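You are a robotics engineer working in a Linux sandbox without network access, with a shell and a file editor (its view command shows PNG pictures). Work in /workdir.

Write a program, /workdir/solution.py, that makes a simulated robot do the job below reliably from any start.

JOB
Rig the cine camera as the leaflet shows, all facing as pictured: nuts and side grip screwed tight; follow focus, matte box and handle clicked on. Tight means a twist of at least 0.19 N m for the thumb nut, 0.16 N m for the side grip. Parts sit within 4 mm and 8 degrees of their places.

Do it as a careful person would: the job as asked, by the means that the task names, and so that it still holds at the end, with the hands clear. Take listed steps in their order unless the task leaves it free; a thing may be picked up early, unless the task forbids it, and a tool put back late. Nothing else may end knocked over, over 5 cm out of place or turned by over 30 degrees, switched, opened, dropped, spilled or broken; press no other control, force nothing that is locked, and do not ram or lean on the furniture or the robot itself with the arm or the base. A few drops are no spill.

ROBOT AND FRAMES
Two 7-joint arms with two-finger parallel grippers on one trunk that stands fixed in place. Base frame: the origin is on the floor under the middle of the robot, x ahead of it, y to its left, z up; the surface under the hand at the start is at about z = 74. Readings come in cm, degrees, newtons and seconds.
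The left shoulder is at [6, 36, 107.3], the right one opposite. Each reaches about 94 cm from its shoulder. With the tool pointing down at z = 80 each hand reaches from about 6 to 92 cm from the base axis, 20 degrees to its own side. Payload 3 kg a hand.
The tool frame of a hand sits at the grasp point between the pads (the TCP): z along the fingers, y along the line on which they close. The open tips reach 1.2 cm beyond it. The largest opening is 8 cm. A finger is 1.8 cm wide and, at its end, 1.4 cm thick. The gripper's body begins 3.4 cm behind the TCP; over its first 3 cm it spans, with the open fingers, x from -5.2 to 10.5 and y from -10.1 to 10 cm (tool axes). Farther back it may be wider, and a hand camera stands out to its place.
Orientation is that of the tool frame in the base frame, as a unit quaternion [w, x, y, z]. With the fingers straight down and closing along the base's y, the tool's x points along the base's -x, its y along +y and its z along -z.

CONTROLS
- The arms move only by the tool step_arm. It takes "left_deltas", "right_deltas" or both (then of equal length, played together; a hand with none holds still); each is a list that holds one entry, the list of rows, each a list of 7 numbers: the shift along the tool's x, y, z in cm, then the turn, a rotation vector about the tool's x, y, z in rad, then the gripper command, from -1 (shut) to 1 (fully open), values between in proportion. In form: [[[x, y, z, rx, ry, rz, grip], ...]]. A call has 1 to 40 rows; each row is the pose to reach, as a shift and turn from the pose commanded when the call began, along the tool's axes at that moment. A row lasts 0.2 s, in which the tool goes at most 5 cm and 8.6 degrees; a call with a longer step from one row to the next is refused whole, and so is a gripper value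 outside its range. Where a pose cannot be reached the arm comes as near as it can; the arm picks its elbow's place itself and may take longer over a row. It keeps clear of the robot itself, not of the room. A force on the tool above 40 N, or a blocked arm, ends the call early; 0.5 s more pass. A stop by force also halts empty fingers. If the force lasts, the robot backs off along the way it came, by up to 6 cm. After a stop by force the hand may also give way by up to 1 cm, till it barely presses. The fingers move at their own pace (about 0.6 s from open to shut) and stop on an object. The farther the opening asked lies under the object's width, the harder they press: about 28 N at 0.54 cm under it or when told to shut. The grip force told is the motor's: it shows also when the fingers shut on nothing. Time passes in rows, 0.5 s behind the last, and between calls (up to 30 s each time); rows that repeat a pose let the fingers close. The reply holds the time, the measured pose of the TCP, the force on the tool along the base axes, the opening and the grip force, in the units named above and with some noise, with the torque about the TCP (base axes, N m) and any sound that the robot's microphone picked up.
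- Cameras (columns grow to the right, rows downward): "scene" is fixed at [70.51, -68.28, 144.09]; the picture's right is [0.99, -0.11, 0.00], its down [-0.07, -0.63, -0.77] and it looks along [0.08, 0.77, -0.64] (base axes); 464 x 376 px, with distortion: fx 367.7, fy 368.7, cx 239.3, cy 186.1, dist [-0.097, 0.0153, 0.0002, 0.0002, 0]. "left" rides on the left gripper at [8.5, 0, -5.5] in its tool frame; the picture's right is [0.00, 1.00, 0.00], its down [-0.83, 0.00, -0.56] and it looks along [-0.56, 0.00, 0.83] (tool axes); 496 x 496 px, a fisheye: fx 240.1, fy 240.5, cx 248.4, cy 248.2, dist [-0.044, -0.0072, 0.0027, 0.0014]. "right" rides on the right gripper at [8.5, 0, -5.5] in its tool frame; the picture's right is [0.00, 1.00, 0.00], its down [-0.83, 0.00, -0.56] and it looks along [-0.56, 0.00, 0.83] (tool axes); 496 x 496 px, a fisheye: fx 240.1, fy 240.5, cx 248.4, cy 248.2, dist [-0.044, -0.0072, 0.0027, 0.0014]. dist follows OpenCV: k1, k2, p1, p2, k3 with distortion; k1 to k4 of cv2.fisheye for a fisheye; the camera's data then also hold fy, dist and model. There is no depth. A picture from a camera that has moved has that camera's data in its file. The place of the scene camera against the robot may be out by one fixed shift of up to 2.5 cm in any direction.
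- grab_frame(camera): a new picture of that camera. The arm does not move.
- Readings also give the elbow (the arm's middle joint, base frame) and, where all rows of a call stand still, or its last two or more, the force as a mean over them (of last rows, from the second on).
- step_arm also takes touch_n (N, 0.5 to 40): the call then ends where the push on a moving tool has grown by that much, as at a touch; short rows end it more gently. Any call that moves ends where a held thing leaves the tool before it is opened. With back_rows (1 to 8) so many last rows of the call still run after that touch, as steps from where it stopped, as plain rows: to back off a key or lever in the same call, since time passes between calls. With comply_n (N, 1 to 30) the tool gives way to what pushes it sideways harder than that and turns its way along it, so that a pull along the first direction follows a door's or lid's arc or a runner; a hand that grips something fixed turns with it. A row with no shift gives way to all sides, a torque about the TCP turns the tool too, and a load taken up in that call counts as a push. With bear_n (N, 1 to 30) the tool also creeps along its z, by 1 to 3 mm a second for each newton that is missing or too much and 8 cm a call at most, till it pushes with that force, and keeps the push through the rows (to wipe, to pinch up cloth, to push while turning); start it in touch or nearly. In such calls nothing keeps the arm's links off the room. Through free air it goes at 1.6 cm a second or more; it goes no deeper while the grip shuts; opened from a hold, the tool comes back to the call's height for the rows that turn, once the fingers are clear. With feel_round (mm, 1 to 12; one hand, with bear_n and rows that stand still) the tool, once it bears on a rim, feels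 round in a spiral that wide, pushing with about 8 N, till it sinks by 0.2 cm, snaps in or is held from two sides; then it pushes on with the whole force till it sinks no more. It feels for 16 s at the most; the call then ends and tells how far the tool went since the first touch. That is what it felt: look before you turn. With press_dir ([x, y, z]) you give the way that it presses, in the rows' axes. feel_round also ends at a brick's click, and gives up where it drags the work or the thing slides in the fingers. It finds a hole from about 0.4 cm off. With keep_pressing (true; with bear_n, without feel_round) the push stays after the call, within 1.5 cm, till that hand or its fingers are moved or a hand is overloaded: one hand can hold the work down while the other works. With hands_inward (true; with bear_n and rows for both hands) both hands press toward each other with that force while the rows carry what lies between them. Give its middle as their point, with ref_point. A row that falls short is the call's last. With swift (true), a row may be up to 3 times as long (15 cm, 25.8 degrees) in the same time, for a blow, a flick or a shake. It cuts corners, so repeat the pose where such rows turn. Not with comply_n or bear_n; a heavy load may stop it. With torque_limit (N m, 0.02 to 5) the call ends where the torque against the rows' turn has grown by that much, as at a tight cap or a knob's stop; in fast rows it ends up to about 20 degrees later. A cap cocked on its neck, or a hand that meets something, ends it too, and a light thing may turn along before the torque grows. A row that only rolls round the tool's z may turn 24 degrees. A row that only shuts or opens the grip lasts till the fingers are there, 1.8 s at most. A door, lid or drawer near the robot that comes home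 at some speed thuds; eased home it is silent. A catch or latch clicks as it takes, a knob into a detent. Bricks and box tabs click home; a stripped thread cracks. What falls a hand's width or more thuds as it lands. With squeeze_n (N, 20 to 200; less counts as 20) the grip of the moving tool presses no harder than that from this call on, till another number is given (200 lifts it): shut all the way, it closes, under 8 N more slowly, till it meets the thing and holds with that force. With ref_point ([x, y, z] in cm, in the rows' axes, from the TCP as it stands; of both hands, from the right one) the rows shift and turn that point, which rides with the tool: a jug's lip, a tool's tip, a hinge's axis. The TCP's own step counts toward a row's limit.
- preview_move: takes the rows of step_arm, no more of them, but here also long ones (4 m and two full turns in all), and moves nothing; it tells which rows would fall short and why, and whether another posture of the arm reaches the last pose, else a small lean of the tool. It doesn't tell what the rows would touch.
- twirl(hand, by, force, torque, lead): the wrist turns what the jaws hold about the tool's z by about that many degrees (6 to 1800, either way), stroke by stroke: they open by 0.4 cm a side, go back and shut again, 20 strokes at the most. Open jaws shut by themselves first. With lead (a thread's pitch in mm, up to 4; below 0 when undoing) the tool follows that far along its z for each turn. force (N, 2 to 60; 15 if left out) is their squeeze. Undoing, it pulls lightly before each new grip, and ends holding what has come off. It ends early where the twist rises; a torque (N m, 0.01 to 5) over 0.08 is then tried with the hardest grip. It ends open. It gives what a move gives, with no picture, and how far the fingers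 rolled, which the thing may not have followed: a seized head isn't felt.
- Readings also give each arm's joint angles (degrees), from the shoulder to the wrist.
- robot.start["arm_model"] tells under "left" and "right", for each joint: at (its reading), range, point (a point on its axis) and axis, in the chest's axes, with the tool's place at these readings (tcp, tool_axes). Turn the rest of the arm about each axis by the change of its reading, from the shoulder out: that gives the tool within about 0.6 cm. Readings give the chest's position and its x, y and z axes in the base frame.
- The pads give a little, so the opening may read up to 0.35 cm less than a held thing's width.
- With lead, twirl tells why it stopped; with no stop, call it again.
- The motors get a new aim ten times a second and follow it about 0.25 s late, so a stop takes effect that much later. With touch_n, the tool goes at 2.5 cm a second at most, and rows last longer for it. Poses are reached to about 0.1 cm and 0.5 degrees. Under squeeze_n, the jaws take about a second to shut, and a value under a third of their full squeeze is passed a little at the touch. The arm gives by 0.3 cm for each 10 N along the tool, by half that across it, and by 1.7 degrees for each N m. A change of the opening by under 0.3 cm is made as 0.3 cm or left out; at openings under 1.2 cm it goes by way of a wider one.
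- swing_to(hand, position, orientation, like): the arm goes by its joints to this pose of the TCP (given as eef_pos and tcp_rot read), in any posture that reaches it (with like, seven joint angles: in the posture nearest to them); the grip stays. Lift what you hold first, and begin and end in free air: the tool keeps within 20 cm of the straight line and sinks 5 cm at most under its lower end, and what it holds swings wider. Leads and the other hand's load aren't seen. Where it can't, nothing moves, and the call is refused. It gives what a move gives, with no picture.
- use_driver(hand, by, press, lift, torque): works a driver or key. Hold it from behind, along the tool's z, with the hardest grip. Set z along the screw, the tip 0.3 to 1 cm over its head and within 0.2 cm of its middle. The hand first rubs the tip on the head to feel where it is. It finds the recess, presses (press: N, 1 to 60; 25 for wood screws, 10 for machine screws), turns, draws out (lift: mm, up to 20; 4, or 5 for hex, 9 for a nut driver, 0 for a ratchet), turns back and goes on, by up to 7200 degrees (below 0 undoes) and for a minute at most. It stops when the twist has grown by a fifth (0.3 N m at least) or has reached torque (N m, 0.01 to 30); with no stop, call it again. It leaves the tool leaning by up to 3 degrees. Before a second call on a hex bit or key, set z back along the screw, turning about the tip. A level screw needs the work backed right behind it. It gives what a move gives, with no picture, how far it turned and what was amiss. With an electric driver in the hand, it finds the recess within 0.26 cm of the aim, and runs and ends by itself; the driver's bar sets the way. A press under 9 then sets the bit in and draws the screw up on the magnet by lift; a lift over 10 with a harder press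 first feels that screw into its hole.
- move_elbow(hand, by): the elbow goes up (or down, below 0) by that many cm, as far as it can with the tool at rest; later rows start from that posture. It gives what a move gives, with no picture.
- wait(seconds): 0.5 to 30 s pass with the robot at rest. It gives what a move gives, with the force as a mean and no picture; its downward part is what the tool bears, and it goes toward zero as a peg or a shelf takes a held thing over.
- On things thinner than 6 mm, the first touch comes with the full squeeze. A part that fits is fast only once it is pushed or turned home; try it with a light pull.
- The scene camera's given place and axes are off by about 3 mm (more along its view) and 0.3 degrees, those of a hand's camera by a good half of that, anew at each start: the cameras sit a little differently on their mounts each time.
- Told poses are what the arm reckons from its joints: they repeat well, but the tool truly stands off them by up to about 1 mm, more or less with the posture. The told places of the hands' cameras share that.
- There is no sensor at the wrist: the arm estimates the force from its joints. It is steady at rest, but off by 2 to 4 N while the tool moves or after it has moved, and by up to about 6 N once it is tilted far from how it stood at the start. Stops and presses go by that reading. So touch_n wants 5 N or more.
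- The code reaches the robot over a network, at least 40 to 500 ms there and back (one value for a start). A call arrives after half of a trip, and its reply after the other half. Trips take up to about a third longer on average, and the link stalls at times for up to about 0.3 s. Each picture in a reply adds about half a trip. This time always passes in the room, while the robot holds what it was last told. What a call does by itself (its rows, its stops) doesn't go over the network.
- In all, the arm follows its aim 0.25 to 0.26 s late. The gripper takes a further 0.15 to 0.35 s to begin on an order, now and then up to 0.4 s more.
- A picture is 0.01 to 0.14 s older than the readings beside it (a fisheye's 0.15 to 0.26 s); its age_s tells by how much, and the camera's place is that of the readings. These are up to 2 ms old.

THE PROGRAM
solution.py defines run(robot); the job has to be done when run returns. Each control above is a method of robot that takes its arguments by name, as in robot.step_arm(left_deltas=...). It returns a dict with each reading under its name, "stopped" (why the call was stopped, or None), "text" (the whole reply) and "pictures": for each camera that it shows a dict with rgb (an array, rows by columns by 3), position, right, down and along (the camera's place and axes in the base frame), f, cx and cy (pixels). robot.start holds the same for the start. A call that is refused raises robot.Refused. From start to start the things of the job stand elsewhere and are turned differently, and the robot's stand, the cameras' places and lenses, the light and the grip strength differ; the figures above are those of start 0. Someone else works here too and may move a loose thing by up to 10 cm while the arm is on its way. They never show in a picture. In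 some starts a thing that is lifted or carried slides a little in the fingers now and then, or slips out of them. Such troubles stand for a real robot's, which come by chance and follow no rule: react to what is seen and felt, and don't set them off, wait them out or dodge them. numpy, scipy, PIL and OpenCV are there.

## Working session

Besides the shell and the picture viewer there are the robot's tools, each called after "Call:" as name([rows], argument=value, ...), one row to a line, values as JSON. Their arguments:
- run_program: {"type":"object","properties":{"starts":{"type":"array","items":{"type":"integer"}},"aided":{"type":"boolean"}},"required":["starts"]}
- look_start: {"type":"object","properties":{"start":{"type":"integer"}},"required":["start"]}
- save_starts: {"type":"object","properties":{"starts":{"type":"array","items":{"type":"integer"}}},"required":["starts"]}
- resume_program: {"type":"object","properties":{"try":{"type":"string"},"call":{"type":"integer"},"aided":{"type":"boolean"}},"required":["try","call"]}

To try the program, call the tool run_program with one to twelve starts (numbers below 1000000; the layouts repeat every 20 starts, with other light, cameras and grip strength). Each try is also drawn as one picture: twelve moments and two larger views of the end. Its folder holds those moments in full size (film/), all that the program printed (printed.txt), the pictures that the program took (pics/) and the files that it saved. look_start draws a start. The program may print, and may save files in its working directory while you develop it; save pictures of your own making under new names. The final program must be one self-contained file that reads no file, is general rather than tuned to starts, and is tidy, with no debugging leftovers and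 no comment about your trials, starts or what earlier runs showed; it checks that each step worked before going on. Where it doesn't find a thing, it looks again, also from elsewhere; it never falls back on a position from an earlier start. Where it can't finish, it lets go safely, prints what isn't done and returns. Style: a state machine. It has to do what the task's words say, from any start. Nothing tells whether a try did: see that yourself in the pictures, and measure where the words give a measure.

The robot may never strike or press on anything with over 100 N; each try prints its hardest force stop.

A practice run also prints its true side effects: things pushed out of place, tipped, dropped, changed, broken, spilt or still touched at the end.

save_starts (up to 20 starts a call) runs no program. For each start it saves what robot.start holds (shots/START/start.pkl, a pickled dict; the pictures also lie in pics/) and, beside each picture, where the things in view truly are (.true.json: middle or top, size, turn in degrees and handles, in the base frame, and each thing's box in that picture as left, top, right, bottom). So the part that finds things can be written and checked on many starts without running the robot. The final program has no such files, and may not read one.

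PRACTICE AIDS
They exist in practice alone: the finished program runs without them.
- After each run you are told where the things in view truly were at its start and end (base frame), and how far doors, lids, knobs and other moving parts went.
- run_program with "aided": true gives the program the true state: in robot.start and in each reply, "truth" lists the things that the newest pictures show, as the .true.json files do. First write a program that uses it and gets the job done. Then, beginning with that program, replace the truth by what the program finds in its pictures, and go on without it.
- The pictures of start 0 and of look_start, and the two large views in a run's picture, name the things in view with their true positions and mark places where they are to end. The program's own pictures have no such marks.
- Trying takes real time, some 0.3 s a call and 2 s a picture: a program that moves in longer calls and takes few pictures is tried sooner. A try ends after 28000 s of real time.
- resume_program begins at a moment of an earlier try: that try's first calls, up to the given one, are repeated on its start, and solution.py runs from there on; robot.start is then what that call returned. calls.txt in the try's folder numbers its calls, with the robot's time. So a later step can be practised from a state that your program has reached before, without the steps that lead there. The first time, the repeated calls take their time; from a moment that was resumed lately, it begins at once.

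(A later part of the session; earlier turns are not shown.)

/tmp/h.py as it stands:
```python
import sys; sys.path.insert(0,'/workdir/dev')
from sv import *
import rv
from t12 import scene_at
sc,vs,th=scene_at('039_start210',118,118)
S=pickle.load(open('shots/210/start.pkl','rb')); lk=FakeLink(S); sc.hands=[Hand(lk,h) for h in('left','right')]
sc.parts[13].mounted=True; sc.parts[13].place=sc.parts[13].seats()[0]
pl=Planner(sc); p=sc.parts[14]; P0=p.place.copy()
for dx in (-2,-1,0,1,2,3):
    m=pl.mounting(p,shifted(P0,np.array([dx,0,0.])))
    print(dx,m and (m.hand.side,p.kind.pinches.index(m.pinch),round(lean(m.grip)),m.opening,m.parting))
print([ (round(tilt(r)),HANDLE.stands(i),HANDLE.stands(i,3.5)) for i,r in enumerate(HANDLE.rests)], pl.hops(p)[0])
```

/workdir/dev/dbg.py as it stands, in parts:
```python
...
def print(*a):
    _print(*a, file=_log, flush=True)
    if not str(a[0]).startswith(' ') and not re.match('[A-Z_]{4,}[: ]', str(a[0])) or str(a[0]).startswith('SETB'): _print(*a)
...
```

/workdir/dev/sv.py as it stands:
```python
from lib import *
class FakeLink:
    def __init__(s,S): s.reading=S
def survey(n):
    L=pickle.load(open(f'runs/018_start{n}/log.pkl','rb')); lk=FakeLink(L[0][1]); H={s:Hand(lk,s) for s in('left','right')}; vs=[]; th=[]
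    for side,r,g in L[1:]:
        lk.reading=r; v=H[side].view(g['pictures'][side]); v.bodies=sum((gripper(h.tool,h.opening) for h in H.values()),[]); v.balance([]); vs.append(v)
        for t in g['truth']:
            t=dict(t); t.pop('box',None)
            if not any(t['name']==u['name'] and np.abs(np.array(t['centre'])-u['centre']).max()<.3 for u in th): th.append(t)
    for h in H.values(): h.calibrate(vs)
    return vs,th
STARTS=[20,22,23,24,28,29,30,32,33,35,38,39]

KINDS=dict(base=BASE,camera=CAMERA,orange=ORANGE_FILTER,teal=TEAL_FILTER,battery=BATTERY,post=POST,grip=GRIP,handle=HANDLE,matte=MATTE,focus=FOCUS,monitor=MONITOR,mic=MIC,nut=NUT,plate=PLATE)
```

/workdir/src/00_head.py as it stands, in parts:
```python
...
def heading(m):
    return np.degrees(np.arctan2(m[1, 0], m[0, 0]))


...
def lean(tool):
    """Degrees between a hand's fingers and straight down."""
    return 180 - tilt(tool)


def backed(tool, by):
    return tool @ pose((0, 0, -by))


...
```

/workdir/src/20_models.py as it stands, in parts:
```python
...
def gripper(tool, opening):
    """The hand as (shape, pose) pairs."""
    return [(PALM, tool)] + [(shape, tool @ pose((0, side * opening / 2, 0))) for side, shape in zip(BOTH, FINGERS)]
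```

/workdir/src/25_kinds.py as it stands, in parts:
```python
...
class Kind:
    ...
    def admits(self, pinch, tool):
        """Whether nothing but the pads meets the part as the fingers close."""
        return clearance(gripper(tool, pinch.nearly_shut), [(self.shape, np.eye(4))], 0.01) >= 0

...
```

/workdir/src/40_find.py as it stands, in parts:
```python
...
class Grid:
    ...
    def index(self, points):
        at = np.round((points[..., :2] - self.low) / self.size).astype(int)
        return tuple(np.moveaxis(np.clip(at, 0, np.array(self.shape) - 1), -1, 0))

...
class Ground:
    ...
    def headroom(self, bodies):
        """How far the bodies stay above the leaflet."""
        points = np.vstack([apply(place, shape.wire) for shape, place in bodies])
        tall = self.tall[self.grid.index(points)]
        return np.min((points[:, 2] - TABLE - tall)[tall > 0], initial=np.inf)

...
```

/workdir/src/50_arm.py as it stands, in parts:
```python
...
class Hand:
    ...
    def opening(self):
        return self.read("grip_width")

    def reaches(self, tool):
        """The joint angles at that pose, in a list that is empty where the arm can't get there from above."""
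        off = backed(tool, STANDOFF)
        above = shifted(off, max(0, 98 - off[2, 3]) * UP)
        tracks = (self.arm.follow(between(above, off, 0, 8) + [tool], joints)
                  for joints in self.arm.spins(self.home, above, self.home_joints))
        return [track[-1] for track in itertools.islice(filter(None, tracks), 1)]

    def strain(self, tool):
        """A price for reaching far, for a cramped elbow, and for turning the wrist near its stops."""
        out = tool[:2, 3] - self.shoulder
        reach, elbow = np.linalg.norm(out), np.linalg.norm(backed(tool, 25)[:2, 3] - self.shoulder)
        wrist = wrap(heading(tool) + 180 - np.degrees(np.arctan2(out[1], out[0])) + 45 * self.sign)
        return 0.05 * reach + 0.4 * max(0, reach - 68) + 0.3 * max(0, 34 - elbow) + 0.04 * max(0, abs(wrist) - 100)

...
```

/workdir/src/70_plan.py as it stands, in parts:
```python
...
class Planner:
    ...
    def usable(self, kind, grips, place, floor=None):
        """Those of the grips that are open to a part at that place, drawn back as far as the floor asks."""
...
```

```bash
cd /workdir; export OMP_NUM_THREADS=1 OPENBLAS_NUM_THREADS=1; cat >> /tmp/h.py <<'EOF'
hand=sc.hands[1]; print(P0[:3,3],heading(P0))
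for _,pinch,grip in pl.usable(p.kind,p.kind.grips,P0):
    if lean(grip)<=47:
        T=P0@grip; o=pinch.openings[-1]
        print(p.kind.pinches.index(pinch),'lean %.0f'%lean(grip),T[:3,2].round(2),'head %.0f'%heading(T),'strain %.0f'%hand.strain(T),'admits',p.kind.admits(pinch,grip),'open',pl.opening(hand,p,P0,pinch,grip,.2),'room %.1f'%sc.ground.headroom([b for by in(0,2,4.5,7) for b in gripper(backed(T,by),o)]),'reach',bool(hand.reaches(T)))
i=sc.ground.grid.index(np.array([[x,-16] for x in range(84,100)],float)); print(sc.ground.tall[i].round(1))
EOF
python3 /tmp/h.py | tail -n +8 | awk '$3<=15 || NF<12 || 1' | head -50
```

```text
[ 83.37627401 -15.97604056  74.23662644] -87.77642619501933
0 lean 45 [ 0.03 -0.71 -0.71] head -88 strain 9 admits False open None room -0.1 reach False
0 lean 30 [ 0.02 -0.5  -0.87] head -88 strain 9 admits True open 4.1 room 0.1 reach False
0 lean 15 [ 0.01 -0.26 -0.97] head -88 strain 9 admits True open None room -0.1 reach False
0 lean 0 [ 0.  0. -1.] head -88 strain 9 admits True open None room -0.3 reach False
0 lean 15 [-0.01  0.26 -0.97] head -88 strain 9 admits True open None room -0.8 reach False
0 lean 30 [-0.02  0.5  -0.87] head -88 strain 9 admits True open None room -1.5 reach True
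0 lean 45 [-0.03  0.71 -0.71] head -88 strain 9 admits True open None room -2.5 reach False
0 lean 45 [ 0.03 -0.71 -0.71] head 92 strain 11 admits True open None room -0.1 reach False
0 lean 30 [ 0.02 -0.5  -0.87] head 92 strain 11 admits True open 4.1 room 0.1 reach False
0 lean 15 [ 0.01 -0.26 -0.97] head 92 strain 11 admits True open None room -0.1 reach False
0 lean 0 [ 0.  0. -1.] head 92 strain 11 admits True open None room -0.3 reach False
0 lean 15 [-0.01  0.26 -0.97] head 92 strain 11 admits True open None room -0.8 reach False
0 lean 30 [-0.02  0.5  -0.87] head 92 strain 11 admits True open None room -1.5 reach True
0 lean 45 [-0.03  0.71 -0.71] head 92 strain 11 admits True open None room -2.5 reach False
1 lean 45 [ 0.03 -0.71 -0.71] head -88 strain 9 admits False open None room 0.7 reach False
1 lean 30 [ 0.02 -0.5  -0.87] head -88 strain 9 admits True open 4.1 room 0.9 reach False
1 lean 15 [ 0.01 -0.26 -0.97] head -88 strain 9 admits True open 4.1 room 0.7 reach False
1 lean 0 [ 0.  0. -1.] head -88 strain 9 admits True open 4.1 room 0.5 reach False
1 lean 15 [-0.01  0.26 -0.97] head -88 strain 9 admits True open None room -0.0 reach False
1 lean 30 [-0.02  0.5  -0.87] head -88 strain 9 admits True open None room -0.7 reach True
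1 lean 45 [-0.03  0.71 -0.71] head -88 strain 9 admits True open None room -1.7 reach False
1 lean 45 [ 0.03 -0.71 -0.71] head 92 strain 11 admits True open 4.1 room 0.7 reach False
1 lean 30 [ 0.02 -0.5  -0.87] head 92 strain 11 admits True open 4.1 room 0.9 reach False
1 lean 15 [ 0.01 -0.26 -0.97] head 92 strain 11 admits True open 4.1 room 0.7 reach False
1 lean 0 [ 0.  0. -1.] head 92 strain 11 admits True open 4.1 room 0.5 reach False
1 lean 15 [-0.01  0.26 -0.97] head 92 strain 11 admits True open None room -0.0 reach False
1 lean 30 [-0.02  0.5  -0.87] head 92 strain 11 admits True open None room -0.7 reach True
1 lean 45 [-0.03  0.71 -0.71] head 92 strain 11 admits True open None room -1.7 reach False
2 lean 45 [-0.71 -0.03 -0.71] head -178 strain 9 admits False open None room -4.5 reach False
2 lean 30 [-0.5  -0.02 -0.87] head -178 strain 9 admits False open None room 4.9 reach False
2 lean 15 [-0.26 -0.01 -0.97] head -178 strain 9 admits False open None room 7.3 reach False
2 lean 0 [ 0.  0. -1.] head -178 strain 9 admits True open 3.0 room inf reach False
2 lean 15 [ 0.26  0.01 -0.97] head -178 strain 9 admits False open None room inf reach True
2 lean 30 [ 0.5   0.02 -0.87] head -178 strain 9 admits False open None room inf reach True
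2 lean 45 [ 0.71  0.03 -0.71] head -178 strain 9 admits False open None room inf reach True
2 lean 45 [-0.71 -0.03 -0.71] head 2 strain 10 admits False open None room -11.2 reach False
2 lean 30 [-0.5  -0.02 -0.87] head 2 strain 10 admits False open None room -5.4 reach False
2 lean 15 [-0.26 -0.01 -0.97] head 2 strain 10 admits False open None room -1.5 reach False
2 lean 0 [ 0.  0. -1.] head 2 strain 10 admits True open 3.0 room 3.8 reach False
2 lean 15 [ 0.26  0.01 -0.97] head 2 strain 10 admits False open None room 9.4 reach True
2 lean 30 [ 0.5   0.02 -0.87] head 2 strain 10 admits False open None room 14.8 reach True
2 lean 45 [ 0.71  0.03 -0.71] head 2 strain 10 admits False open None room inf reach True
[ 0.   0.   0.   0.   0.   0.7  1.9  3.1  5.4  6.6  9.  10.2 12.6 13.8
 14.9 17.1]
```

```bash
cd /workdir && ls src dev && wc -l src/*.py && cat /tmp/h.py
```

```text
dev:
arm.py
base.py
c.py
col1.pkl
col1.py
col2.py
dbg.py
drop.py
e1.py
e2.py
e3.py
e4.py
e5.py
e6.py
e7.py
e8.py
exp_arm.py
exp_nut.py
exp_screw.py
fake.py
final_v1.py
fit1.pkl
fit1.py
fit2.py
found20.pkl
found22.pkl
found23.pkl
found24.pkl
found28.pkl
found29.pkl
found30.pkl
found32.pkl
found33.pkl
found35.pkl
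found38.pkl
found39.pkl
g1.py
g2.py
g3.py
g4.py
g5.py
g6.py
ins.py
io_.py
lg.sh
lib.py
light.py
mfit.py
mkdev.sh
mock.py
r11.sh
r4.sh
rv.py
sb.sh
show1.py
st.py
stock20.pkl
stock22.pkl
stock23.pkl
stock24.pkl
stock28.pkl
stock29.pkl
stock30.pkl
stock32.pkl
stock33.pkl
stock35.pkl
stock38.pkl
stock39.pkl
sub.py
sv.py
t1.py
t10.py
t11.py
t12.py
t13.py
t14.py
t15.py
t16.py
t17.py
t2.py
t3.py
t4.py
t5.py
t6.py
t7.py
t8.py
t9.py
tfit.py
tile.py
tmount.py
tolerant.py
truth.py
unused.py
views.py
w1.py
w2.py
w3.py
w4.py
w5.py
w6.py
x.py

src:
00_head.py
10_shape.py
20_models.py
25_kinds.py
30_view.py
35_fit.py
40_find.py
50_arm.py
60_scene.py
70_plan.py
80_job.py
    90 src/00_head.py
   160 src/10_shape.py
   143 src/20_models.py
   165 src/25_kinds.py
   147 src/30_view.py
   134 src/35_fit.py
   269 src/40_find.py
   234 src/50_arm.py
   278 src/60_scene.py
   268 src/70_plan.py
   421 src/80_job.py
  2309 total
import sys; sys.path.insert(0,'/workdir/dev')
from sv import *
import rv
from t12 import scene_at
sc,vs,th=scene_at('039_start210',118,118)
S=pickle.load(open('shots/210/start.pkl','rb')); lk=FakeLink(S); sc.hands=[Hand(lk,h) for h in('left','right')]
sc.parts[13].mounted=True; sc.parts[13].place=sc.parts[13].seats()[0]
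pl=Planner(sc); p=sc.parts[14]; P0=p.place.copy()
for dx in (-2,-1,0,1,2,3):
    m=pl.mounting(p,shifted(P0,np.array([dx,0,0.])))
    print(dx,m and (m.hand.side,p.kind.pinches.index(m.pinch),round(lean(m.grip)),m.opening,m.parting))
print([ (round(tilt(r)),HANDLE.stands(i),HANDLE.stands(i,3.5)) for i,r in enumerate(HANDLE.rests)], pl.hops(p)[0])
hand=sc.hands[1]; print(P0[:3,3],heading(P0))
for _,pinch,grip in pl.usable(p.kind,p.kind.grips,P0):
    if lean(grip)<=47:
        T=P0@grip; o=pinch.openings[-1]
        print(p.kind.pinches.index(pinch),'lean %.0f'%lean(grip),T[:3,2].round(2),'head %.0f'%heading(T),'strain %.0f'%hand.strain(T),'admits',p.kind.admits(pinch,grip),'open',pl.opening(hand,p,P0,pinch,grip,.2),'room %.1f'%sc.ground.headroom([b for by in(0,2,4.5,7) for b in gripper(backed(T,by),o)]),'reach',bool(hand.reaches(T)))
i=sc.ground.grid.index(np.array([[x,-16] for x in range(84,100)],float)); print(sc.ground.tall[i].round(1))
```

```bash
cd /workdir && cat src/50_arm.py
```

```text
# ---------------------------------------------------------------- the arms

class Kinematics:
    """One arm's joints, from the model that the robot gives at the start."""

    def __init__(self, model, chest):
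        self.zero = np.radians(model["at"])
        self.limits = np.radians(model["range"])
        self.points = np.array(model["point"], float) + chest
        self.axes = unit(model["axis"])
        self.tool = pose(np.array(model["tcp"]) + chest,
                         Rotation.from_matrix(np.array(model["tool_axes"], float).T).as_matrix())

    def forward(self, joints):
        """The tool's pose, and each joint's point and axis."""
        turns = Rotation.from_rotvec(self.axes * (joints - self.zero)[:, None]).as_matrix()
        rot, at, points, axes = np.eye(3), np.zeros(3), [], []
        for step, point, axis in zip(turns, self.points, self.axes):
            points.append(rot @ point + at)
            axes.append(rot @ axis)
            rot = rot @ step
            at = points[-1] - rot @ point
        return pose(at, rot) @ self.tool, np.array(points), np.array(axes)

    def solve(self, target, joints, rounds=12):
        """Joint angles for the target by small steps from `joints`, with the elbow kept up, or None."""
        for round_ in range(rounds):
            tool, points, axes = self.forward(joints)
            error = twist_between(tool, target) * [1, 1, 1, 30, 30, 30]
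            if np.abs(error).max() < 0.1:
                return joints
            jacobian = np.vstack([np.cross(axes, tool[:3, 3] - points).T, 30 * axes.T])
            ease = -0.5 * joints * [0, 0, 1, 0, 1, 0, 0] * (round_ < 2)
            step = ease + jacobian.T @ np.linalg.solve(jacobian @ jacobian.T + np.eye(6), error - jacobian @ ease)
            joints = joints + step * min(1, 0.4 / np.abs(step).max())
        return None

    def slack(self, joints):
        """Degrees left to the nearest joint limit; a stretched elbow counts as one."""
        room = np.minimum(joints - self.limits[:, 0], self.limits[:, 1] - joints)
        return min(np.degrees(room.min()), np.degrees(joints[3]) - 38)

    def follow(self, poses, joints, margin=11):
        """The joint angles along a path, or None where it can't be followed."""
        margin = min(margin, self.slack(joints) - 1)
        track = []
        for target in poses:
            joints = self.solve(target, joints)
            if joints is None or self.slack(joints) < margin:
                return None
            track.append(joints)
        return track

    def spins(self, start, end, joints):
        """The joint angles in which the arm comes from start to end, turning either way round."""
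        tracks = (self.follow(between(start, end, spin, 8, 25), joints) for spin in both_ways(spin_between(start, end)))
        return (track[-1] for track in tracks if track)


def between(start, end, spin=None, step=3.0, degrees=7.0, bow=0.0):
    """Evenly spaced poses up to `end`.  `spin` is the turn about the vertical, `bow` a swerve on the way."""
    spin = spin_between(start, end) if spin is None else spin
    rock = Rotation.from_matrix(turn("z", -spin) @ end[:3, :3] @ start[:3, :3].T).as_rotvec()
    way = end[:3, 3] - start[:3, 3]
    count = int(max(1, np.ceil((np.linalg.norm(way) + 4 * np.linalg.norm(bow)) / step),
                    np.ceil((abs(spin) + np.degrees(np.linalg.norm(rock))) / degrees)))
    return [pose(start[:3, 3] + share * way + 4 * share * (1 - share) * bow,
                 turn("z", share * spin) @ Rotation.from_rotvec(share * rock).as_matrix() @ start[:3, :3])
            for share in np.arange(1, count + 1) / count]


def both_ways(spin):
    return spin, spin - np.copysign(360, spin)


def spin_between(start, end):
    _, _, z, w = Rotation.from_matrix(end[:3, :3] @ start[:3, :3].T).as_quat()
    return wrap(2 * np.degrees(np.arctan2(z, w)))


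class Trouble(Exception):
    """A step didn't go as it should."""


class Lost(Trouble):
    """Things aren't where they were last seen."""


class Link:
    """The robot, with its newest readings and the last sound of a catch: a snap as it takes, a pop as it lets go."""

    def __init__(self, robot):
        self.robot, self.reading, self.catch = robot, robot.start, None

    def call(self, control, **arguments):
        try:
            reply = getattr(self.robot, control)(**arguments)
        except self.robot.Refused as refusal:
            raise Trouble(f"{control} was refused: {refusal}") from None
        if "left_eef_pos" in reply:
            self.reading = reply
        for sound in re.findall("snap|click|pop", " ".join(re.findall("heard: (.*)", reply["text"]))):
            self.catch = "pop" if sound == "pop" else "snap"
        return reply


class Hand:
    LENS = np.radians(34.2)
    MOUNT = pose((8.5, 0, -5.5), np.array([[0, -np.cos(LENS), -np.sin(LENS)], [1, 0, 0],
                                           [0, -np.sin(LENS), np.cos(LENS)]]))

    def __init__(self, link, side):
        self.link, self.side = link, side
        self.arm = Kinematics(link.reading["arm_model"][side], link.reading["chest position"])
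        self.aim = self.tool
        self.asked = 8.0
        self.mount = self.MOUNT
        self.sign = 1 if side == "left" else -1
        self.shoulder = self.arm.points[0, :2]
        self.home = pose((46, 47 * self.sign, 106), DOWN)
        self.home_joints = next(self.arm.spins(self.tool, self.home, self.joints), self.joints)

    def read(self, name):
        return self.link.reading[f"{self.side}_{name}"]

    @property
    def tool(self):
        w, x, y, z = self.read("tcp_rot")
        return pose(self.read("eef_pos"), Rotation.from_quat([x, y, z, w]).as_matrix())

    @property
    def joints(self):
        return np.radians(self.read("joint angles"))

    @property
    def opening(self):
        return self.read("grip_width")

    def reaches(self, tool):
        """The joint angles at that pose, in a list that is empty where the arm can't get there from above."""
        off = backed(tool, STANDOFF)
        above = shifted(off, max(0, 98 - off[2, 3]) * UP)
        tracks = (self.arm.follow(between(above, off, 0, 8) + [tool], joints)
                  for joints in self.arm.spins(self.home, above, self.home_joints))
        return [track[-1] for track in itertools.islice(filter(None, tracks), 1)]

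    def strain(self, tool):
        """A price for reaching far, for a cramped elbow, and for turning the wrist near its stops."""
        out = tool[:2, 3] - self.shoulder
        reach, elbow = np.linalg.norm(out), np.linalg.norm(backed(tool, 25)[:2, 3] - self.shoulder)
        wrist = wrap(heading(tool) + 180 - np.degrees(np.arctan2(out[1], out[0])) + 45 * self.sign)
        return 0.05 * reach + 0.4 * max(0, reach - 68) + 0.3 * max(0, 34 - elbow) + 0.04 * max(0, abs(wrist) - 100)

    def play(self, poses, **options):
        """Send the poses as rows, and keep track of the pose that the arm aims at."""
        for first in range(0, len(poses), 40):
            chunk = poses[first:first + 40]
            steps = [inverse(self.aim) @ p for p in chunk]
            rows = [[*map(float, s[:3, 3]), *map(float, Rotation.from_matrix(s[:3, :3]).as_rotvec()),
                     self.asked / 4 - 1] for s in steps]
            reply = self.link.call("step_arm", **{f"{self.side}_deltas": [rows]}, **options)
            if "on the row's line" in reply["text"]:
                way = unit((chunk[-1] - self.aim)[:3, 3])
                row = min(chunk, key=lambda p: gap_between(p, self.tool)[0])
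                self.aim = shifted(row, way * (way @ (self.tool - row)[:3, 3]))
            elif reply["stopped"] or "commanded pose" in reply["text"] or "bear_n" in options:
                self.aim = self.tool
            else:
                self.aim = chunk[-1]
            if reply["stopped"] or gap_between(self.tool, chunk[-1])[0] > 1.5:
                break
        return reply

    def trim(self):
        """At rest in free air: where the tool stands off its aim, reckon further moves from the tool."""
        distance, angle = gap_between(self.aim, self.tool)
        self.aim = pose((self.tool if distance > 0.12 else self.aim)[:3, 3],
                        (self.tool if angle > 0.7 else self.aim)[:3, :3])

    def settle(self, target):
        """Go to a pose nearby and come to rest there."""
        for _ in range(3):
            self.play(between(self.aim, target, None, 1.5) + [target])
            if self.aim is target:
                break

    def wound_up(self):
        """Whether the arm has twisted its shoulder round to spare the wrist."""
        return abs(np.degrees(self.joints[2])) > 45

    def swing_home(self):
        """Rise, and swing by the joints into the usual posture high over the home pose."""
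        self.play(between(self.aim, shifted(self.aim, max(0, 112 - self.aim[2, 3]) * UP)))
        if self.tool[2, 3] > 104:
            with contextlib.suppress(Trouble):
                self.link.call("swing_to", hand=self.side, position=[*self.home[:2, 3].tolist(), 112],
                               orientation=[0, 0, 1, 0], like=np.degrees(self.home_joints).tolist())
        self.aim = self.tool

    def roll(self, axis, angle, step, **options):
        """Roll about the z of the pose `axis`, to that many degrees from it."""
        now = heading(inverse(axis) @ self.aim)
        angles = np.linspace(now, angle, int(abs(angle - now) / step) + 2)
        return self.play([axis @ pose(rot=turn("z", each)) for each in angles], **options)

    def open_to(self, width):
        self.asked = float(np.clip(width, 0, 8))
        self.play([self.aim])

    def look(self):
        return self.view(self.link.call("grab_frame", camera=self.side)["pictures"][self.side])

    def view(self, picture):
        view = View(picture)
        view.tool = pose(self.tool[:3, 3], view.place[:3, :3] @ self.MOUNT[:3, :3].T)
        view.place = view.tool @ self.mount
        view.hand, view.opening = self, self.opening
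        return view

    def calibrate(self, views):
        """Find how the camera truly sits on the hand, from the fingers' edges in its pictures."""
        own = [view for view in views if view.hand is self]
        jaws = Shape([solid.moved(pose((0, side * own[0].opening / 2, 0)))
                      for side in BOTH for solid in finger(side)[:3]], 0.1)
        seen = [view.moved(inverse(view.tool)) for view in own]
        for view in seen:
            view.bodies = []
        fit = Fit(jaws, np.eye(4), seen, np.array([0.2, 0.2, 0.2, 0.17, 0.17, 0.17]))
        if fit.score > LIKELY:
            self.mount = inverse(fit.place) @ self.mount
        for view in own:
            view.place = view.tool @ self.mount
```

```bash
cd /workdir && cat src/70_plan.py
```

```text
# ---------------------------------------------------------------- planning

STANDOFF = 7.0


def cheapest(options):
    """The options in the order of their costs, which stand first in them."""
    return sorted(options, key=lambda option: option[0])


class Move:
    """A hand takes a part with its tool at `grip` in the part's frame, and brings it to `goal`."""

    def __init__(self, hand, pinch, grip, goal, mounts):
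        self.hand, self.pinch, self.grip, self.goal, self.mounts = hand, pinch, grip, goal, mounts
        self.opening = self.parting = self.path = None


class Planner:
    """Chooses hands, grips, places and routes that keep clear of everything known."""

    def __init__(self, scene):
        self.scene = scene
        self.random = np.random.default_rng(0)
        self.ignored = []

    def usable(self, kind, grips, place, floor=None):
        """Those of the grips that are open to a part at that place, drawn back as far as the floor asks."""
        floor = self.scene.ground.level(place[:3, 3]) if floor is None else floor
        for number, (pinch, grip) in enumerate(grips):
            tool = place @ grip
            if lean(tool) < 62 and abs(tool[2, 1]) < 0.38:
                short = floor + 0.15 - lowest(gripper(tool, pinch.openings[-1]))
                grip = backed(grip, max(0, short / -tool[2, 2]))
                if kind.bites(pinch, grip):
                    yield number, pinch, grip

    def opening(self, hand, part, place, pinch, grip, margin):
        """The widest opening at which the hand gets to the grip and away again, or None."""
        scene = self.scene
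        if not part.kind.admits(pinch, grip):
            return None
        others = scene.bodies(part, *self.ignored) + scene.ground.rims + gripper(scene.other(hand).home, 8)
        for opening in pinch.openings:
            bodies = [body for by in (0, 2, 4.5, STANDOFF) for body in gripper(backed(place @ grip, by), opening)]
            if clearance(bodies, others, margin) >= margin and scene.ground.headroom(bodies) > 0 \
                    and clearance(bodies, [(part.kind.shape, place)], 0.03) >= 0.03:
                return opening
        return None

    def can_take(self, part, place, move):
        move.opening = self.opening(move.hand, part, place, move.pinch, move.grip, 0.2)
        return move.opening and move.hand.reaches(place @ move.grip)

    def can_leave(self, part, move):
        move.parting = self.opening(move.hand, part, move.goal, move.pinch, move.grip, 0.04)
        return move.parting and move.hand.reaches(move.goal @ move.grip)

    def effort(self, part, pinch, hand, *tools):
        """A price for that pinch with the hand at these poses; after setbacks chance has a say in it."""
        return sum(0.002 * lean(tool) ** 2 + 0.03 * lean(tool) + hand.strain(tool) for tool in tools) \
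            + pinch.price + 5 * part.blamed.count(pinch) + self.random.uniform(0, 3 * part.setbacks)

    def mounting(self, part, place):
        """A move that takes the part from that place straight to its seat, or None."""
        kind, options = part.kind, []
        for (_, pinch, grip), hand in itertools.product(self.usable(kind, kind.grips, place), self.scene.hands):
            if pinch.mounts and lean(grip) <= part.leeway and hand.strain(place @ grip) < 20 \
                    and self.opening(hand, part, place, pinch, grip, 0.2):
                for seat in part.seats():
                    watch = abs(wrap(heading(inverse(self.scene.base.place) @ seat @ grip) - part.bearing))
                    spin = abs(spin_between(place, seat)) * (0.1 if kind.fold else 0.01)
                    cost = self.effort(part, pinch, hand, place @ grip, seat @ grip) \
                        + 0.2 * lean(grip) + 0.04 * watch + 3 * pinch.shallowness(grip) + spin
                    options.append((cost, Move(hand, pinch, grip, seat, True)))
        for _, move in cheapest(options)[:60]:
            if self.can_take(part, place, move) and self.can_leave(part, move):
                return move
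        return None

    def hops(self, part):
        """The rests from which the part is mounted with no, one and two more regrasps, and the grips each allows."""
        kind = part.kind
        allowed = {rest: {number: grip for number, _, grip in self.usable(kind, kind.all_grips, place, 0)}
                   for rest, place in enumerate(kind.rests) if kind.stands(rest, 3.5)}
        mounting = {number for number, (pinch, grip) in enumerate(kind.all_grips)
                    if pinch.mounts and lean(grip) <= part.leeway}
        levels = [[0] if 0 in allowed else [rest for rest in allowed if mounting & allowed[rest].keys()]]
        for _ in range(2):
            shared = {number for rest in levels[-1] for number in allowed[rest]}
            levels.append([rest for rest in allowed if shared & allowed[rest].keys() and rest not in sum(levels, [])])
        return levels, allowed

    def spots(self, part, hand):
        """Free places on the table, the handiest first."""
        ground = self.scene.ground
        free = distance_transform_edt(~ground.grid.footprint(self.scene.bodies(part)))[::5, ::5] * ground.grid.size
        cells, room = ground.grid.cells[::5, ::5], ground.room[::5, ::5]
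        reach, way = (np.linalg.norm(cells - at, axis=-1) for at in (hand.shoulder, part.place[:2, 3]))
        cost = 0.5 * np.maximum(np.abs(reach - 56) - 8, 0) - np.minimum(free, 12) - np.minimum(room, 7) + 0.15 * way
        fit = (room > 3) & (free > 5)
        return cells[fit][np.argsort(cost[fit])[:8]]

    def regrasps(self, part, place, rest, allowed):
        """The cheapest moves that take the part from that place so that it can be set down in that rest."""
        kind, hands, options = part.kind, self.scene.hands, []
        for (number, pinch, grip), hand in itertools.product(self.usable(kind, kind.all_grips, place), hands):
            if number in allowed:
                drawn = max(grip, allowed[number], key=pinch.shallowness)
                cost = self.effort(part, pinch, hand, place @ drawn) + 0.002 * lean(kind.rests[rest] @ drawn) ** 2 \
                    + 3 * pinch.shallowness(drawn) + 30 * (not kind.stands(rest))
                options.append((cost, Move(hand, pinch, drawn, None, False), rest))
        return itertools.islice((option for option in cheapest(options) if self.can_take(part, place, option[1])), 3)

    def parking(self, part):
        """A move that sets the part down where it can be taken better, or None."""
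        levels, allowed = self.hops(part)
        for nearer, rests in zip([[]] + levels, levels):
            options = [option for rest in rests for option in self.regrasps(part, part.place, rest, allowed[rest])]
            for _, move, rest in cheapest(options):
                for goal in itertools.islice(self.placings(part, move, rest), 30):
                    if any(any(self.regrasps(part, goal, other, allowed[other])) for other in nearer) \
                            or not nearer and self.mounting(part, goal):
                        return move
        return None

    def placings(self, part, move, rest):
        """Lead the move to one free spot of the table after another, and yield each such goal."""
        kind, move.mounts = part.kind, False
        for spot in self.spots(part, move.hand):
            goals = [pose((*spot, TABLE), turn("z", yaw)) @ kind.rests[rest] for yaw in range(0, 360, 30)]
            for goal in sorted(goals, key=lambda goal: abs(spin_between(part.place @ move.grip, goal @ move.grip))):
                move.goal = goal
                if self.scene.ground.margin(apply(goal, kind.shape.corners)) > 0.5 and self.can_leave(part, move):
                    yield goal

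    def clearing(self, part):
        """A loose neighbour that is in the way of taking the part, and a move that sets it aside."""
        loose = [other for other in self.scene.parts
                 if not other.mounted and other is not part and other.place is not None]
        for other in sorted(loose, key=lambda other: clearance([other.body], [part.body], 12))[:4]:
            self.ignored = [other]
            helps = self.mounting(part, part.place) or self.parking(part)
            self.ignored = []
            move = helps and self.parking(other)
            if move:
                return other, move
        return part, None

    def route(self, hand, end):
        """Poses from the hand's aim up and across over everything, and poses from there down to `end`; or None."""
        scene, start = self.scene, hand.aim
        others = scene.bodies() + gripper(scene.other(hand).tool, 8)
        step = 3.0 if scene.load(hand, start) else 4.5

        def movers(tool):
            return gripper(tool, hand.opening) + scene.load(hand, tool)

        def clear(tool, floor):
            bodies = movers(tool)
            return lowest(bodies) > floor and clearance(bodies, others, 1.5) >= 1.5 \
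                and (scene.ground is None or scene.ground.headroom(bodies) > 1.5)

        outward = np.r_[unit((start + end)[:2, 3] / 2 - hand.shoulder), 0]
        for bow, spin in itertools.product((0, 10, -10), both_ways(spin_between(start, end))):
            far = np.linalg.norm((end - start)[:2, 3]) > 4 or abs(spin) > 25 or bow
            misses = 0
            for height in np.arange(min(start[2, 3], end[2, 3]), 120, 2.0):
                first, last = (shifted(tool, max(0, height - tool[2, 3]) * UP) for tool in (start, end))
                across = between(first, last, spin, step, 8, bow * outward)
                if misses < 4 and all(clear(tool, TABLE + (11.5 if far else 1.5)) for tool in [first, last] + across):
                    over = between(start, first, 0, step) + [first] + across + [last]
                    down = between(last, end, 0, 0.5) + [end]
                    if hand.arm.follow(over + down[::-8][::-1], hand.joints, 9):
                        return over, down
                    misses += 1
        return None

    def stroke(self, hand, part, tool, opening):
        """The widest free roll round a screw: the hand's pose in the middle of it, and half its angle."""
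        others, room = self.scene.bodies(part), []
        for way in BOTH:
            angle, joints = 0, hand.joints
            while angle < 200:
                rolled = tool @ pose(rot=turn("z", way * (angle + 5)))
                track = hand.arm.follow([rolled], joints, 15)
                if not track or clearance(gripper(rolled, opening), others, 0.25) < 0.25:
                    break
                angle, joints = angle + 5, track[0]
            room.append(angle)
        half = min(100, sum(room) / 2)
        return tool @ pose(rot=turn("z", np.clip(0, half - room[0], room[1] - half))), half

    # The base is first brought to where both hands can work on it.

    def base_room(self):
        """A map of the distance to the loose parts and the leaflet, and points that cover the base."""
        scene, grid = self.scene, self.scene.ground.grid
        taken = grid.footprint(scene.bodies(*scene.rig())) | (scene.ground.tall > 0) | ~scene.ground.top
        wire = BASE.shape.wire
        cover = wire[np.unique(np.round(wire[:, :2] / 1.5), axis=0, return_index=True)[1]]
        return distance_transform_edt(~taken) * grid.size, cover

    def base_price(self, cells, yaw, room, cover):
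        """How ill the base would stand at these places: out of reach, cramped or on a tray."""
        ground, spin = self.scene.ground, turn("z", yaw)[:2, :2].T
        sole = np.array([(x, y) for x in np.linspace(-10.5, 13.4, 13) for y in (-5, 5)] + [(9.4, -9.1), (12.5, -9.1)])
        margin = ground.margin(cells[:, None] + sole @ spin)
        gap = room[ground.grid.index(cells[:, None] + cover[:, :2] @ spin)].min(-1)
        reach = np.max([np.linalg.norm(cells + at @ spin - hand.shoulder, axis=-1)
                        for hand in self.scene.hands for at in np.array([(-8, 0), (11, 0)])], 0)
        return 0.5 * np.maximum(reach - 72, 0) + 0.1 * np.maximum(54 - cells[:, 0], 0) + 0.05 * abs(wrap(yaw + 90)) \
            + 2 * np.maximum(2.5 - margin, 0) + np.maximum(4 - gap, 0) + 30 * (margin < 0.6) + 30 * (gap < 1.2)

    def base_goal(self):
        """The best place for the base, or None where it stands well enough."""
        grid, place = self.scene.ground.grid, self.scene.base.place
        room, cover = self.base_room()
        cells = grid.cells[(np.abs(grid.cells - (62, 0)) < (20, 22)).all(-1)]
        prices = {yaw: self.base_price(cells, yaw, room, cover) for yaw in range(-180, 180, 10)}
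        yaw = min(prices, key=lambda yaw: prices[yaw].min())
        if self.base_price(place[None, :2, 3], heading(place), room, cover)[0] < prices[yaw].min() + 2:
            return None
        return pose((*cells[prices[yaw].argmin()], TABLE), turn("z", yaw))

    def base_paths(self, goal):
        """Ways for the base to its goal, turning either way, the roomier one first."""
        grid, place = self.scene.ground.grid, self.scene.base.place
        room, cover = self.base_room()
        short = wrap(heading(goal) - heading(place))
        found = []
        for spin in both_ways(short)[:1 + (abs(short) > 100)]:
            ends = np.array([(*place[:2, 3], 0), (*goal[:2, 3], spin)])
            tries = []
            for _ in range(400):
                shares = np.sort(self.random.uniform(-0.4, 1.4, (2, 2)).clip(0, 1), axis=0)[:, [0, 0, 1]]
                middle = ends[0] + shares * (ends[1] - ends[0]) + self.random.normal(size=(2, 3)) * (3, 2, 0)
                corners = np.vstack([ends[0], middle, ends[1]])
                track = np.vstack([np.linspace(a, b, int(np.linalg.norm((b - a) / (1.5, 1.5, 6))) + 2)[1:]
                                   for a, b in zip(corners, corners[1:])])
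                spun = np.exp(1j * np.radians(track[:, 2:] + heading(place))) * (cover[:, 0] + 1j * cover[:, 1])
                gaps = room[grid.index(track[:, None, :2] + np.stack([spun.real, spun.imag], -1))].min(-1)
                beyond = (track[:, 0] - ends[:, 0].max()).clip(0)
                tries.append((np.sum(1 + 60 * np.exp(-1.2 * gaps) + 300 * (gaps < 0.6) + 2 * beyond), track))
            found.append(cheapest(tries)[0])
        return [[pose((x, y, TABLE), turn("z", heading(place) + spin)) for x, y, spin in track]
                for _, track in cheapest(found)]

    def base_move(self, goal):
        """A move that carries the base to its goal or, out of reach for that, drags it nearer."""
        base = self.scene.base
        nearer = shifted(base.place, 10 * unit(goal[:3, 3] - base.place[:3, 3]))
        ways = [(True, path) for path in self.base_paths(goal)] + [(False, between(base.place, nearer, 0, 1.0))]
        for lifts, path in ways:
            options = [(self.effort(base, pinch, hand, base.place @ grip, path[-1] @ grip) + 0.5 * lean(grip),
                        hand, pinch, grip)
                       for _, pinch, grip in self.usable(BASE, BASE.grips, base.place, TABLE + (3.9 if lifts else 1.0))
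                       for hand in self.scene.hands if pinch.inside == lifts and lean(grip) < (20 if lifts else 35)]
            for _, hand, pinch, grip in cheapest(options):
                move = Move(hand, pinch, grip, path[-1], False)
                move.path, others = path, self.scene.bodies(*self.scene.rig())
                if self.can_take(base, base.place, move) and self.can_leave(base, move) \
                        and hand.arm.follow([place @ grip for place in path], hand.reaches(base.place @ grip)[0]) \
                        and all(clearance(gripper(place @ grip, 5), others, 0.5) >= 0.5 for place in path):
                    return move
        return None
```

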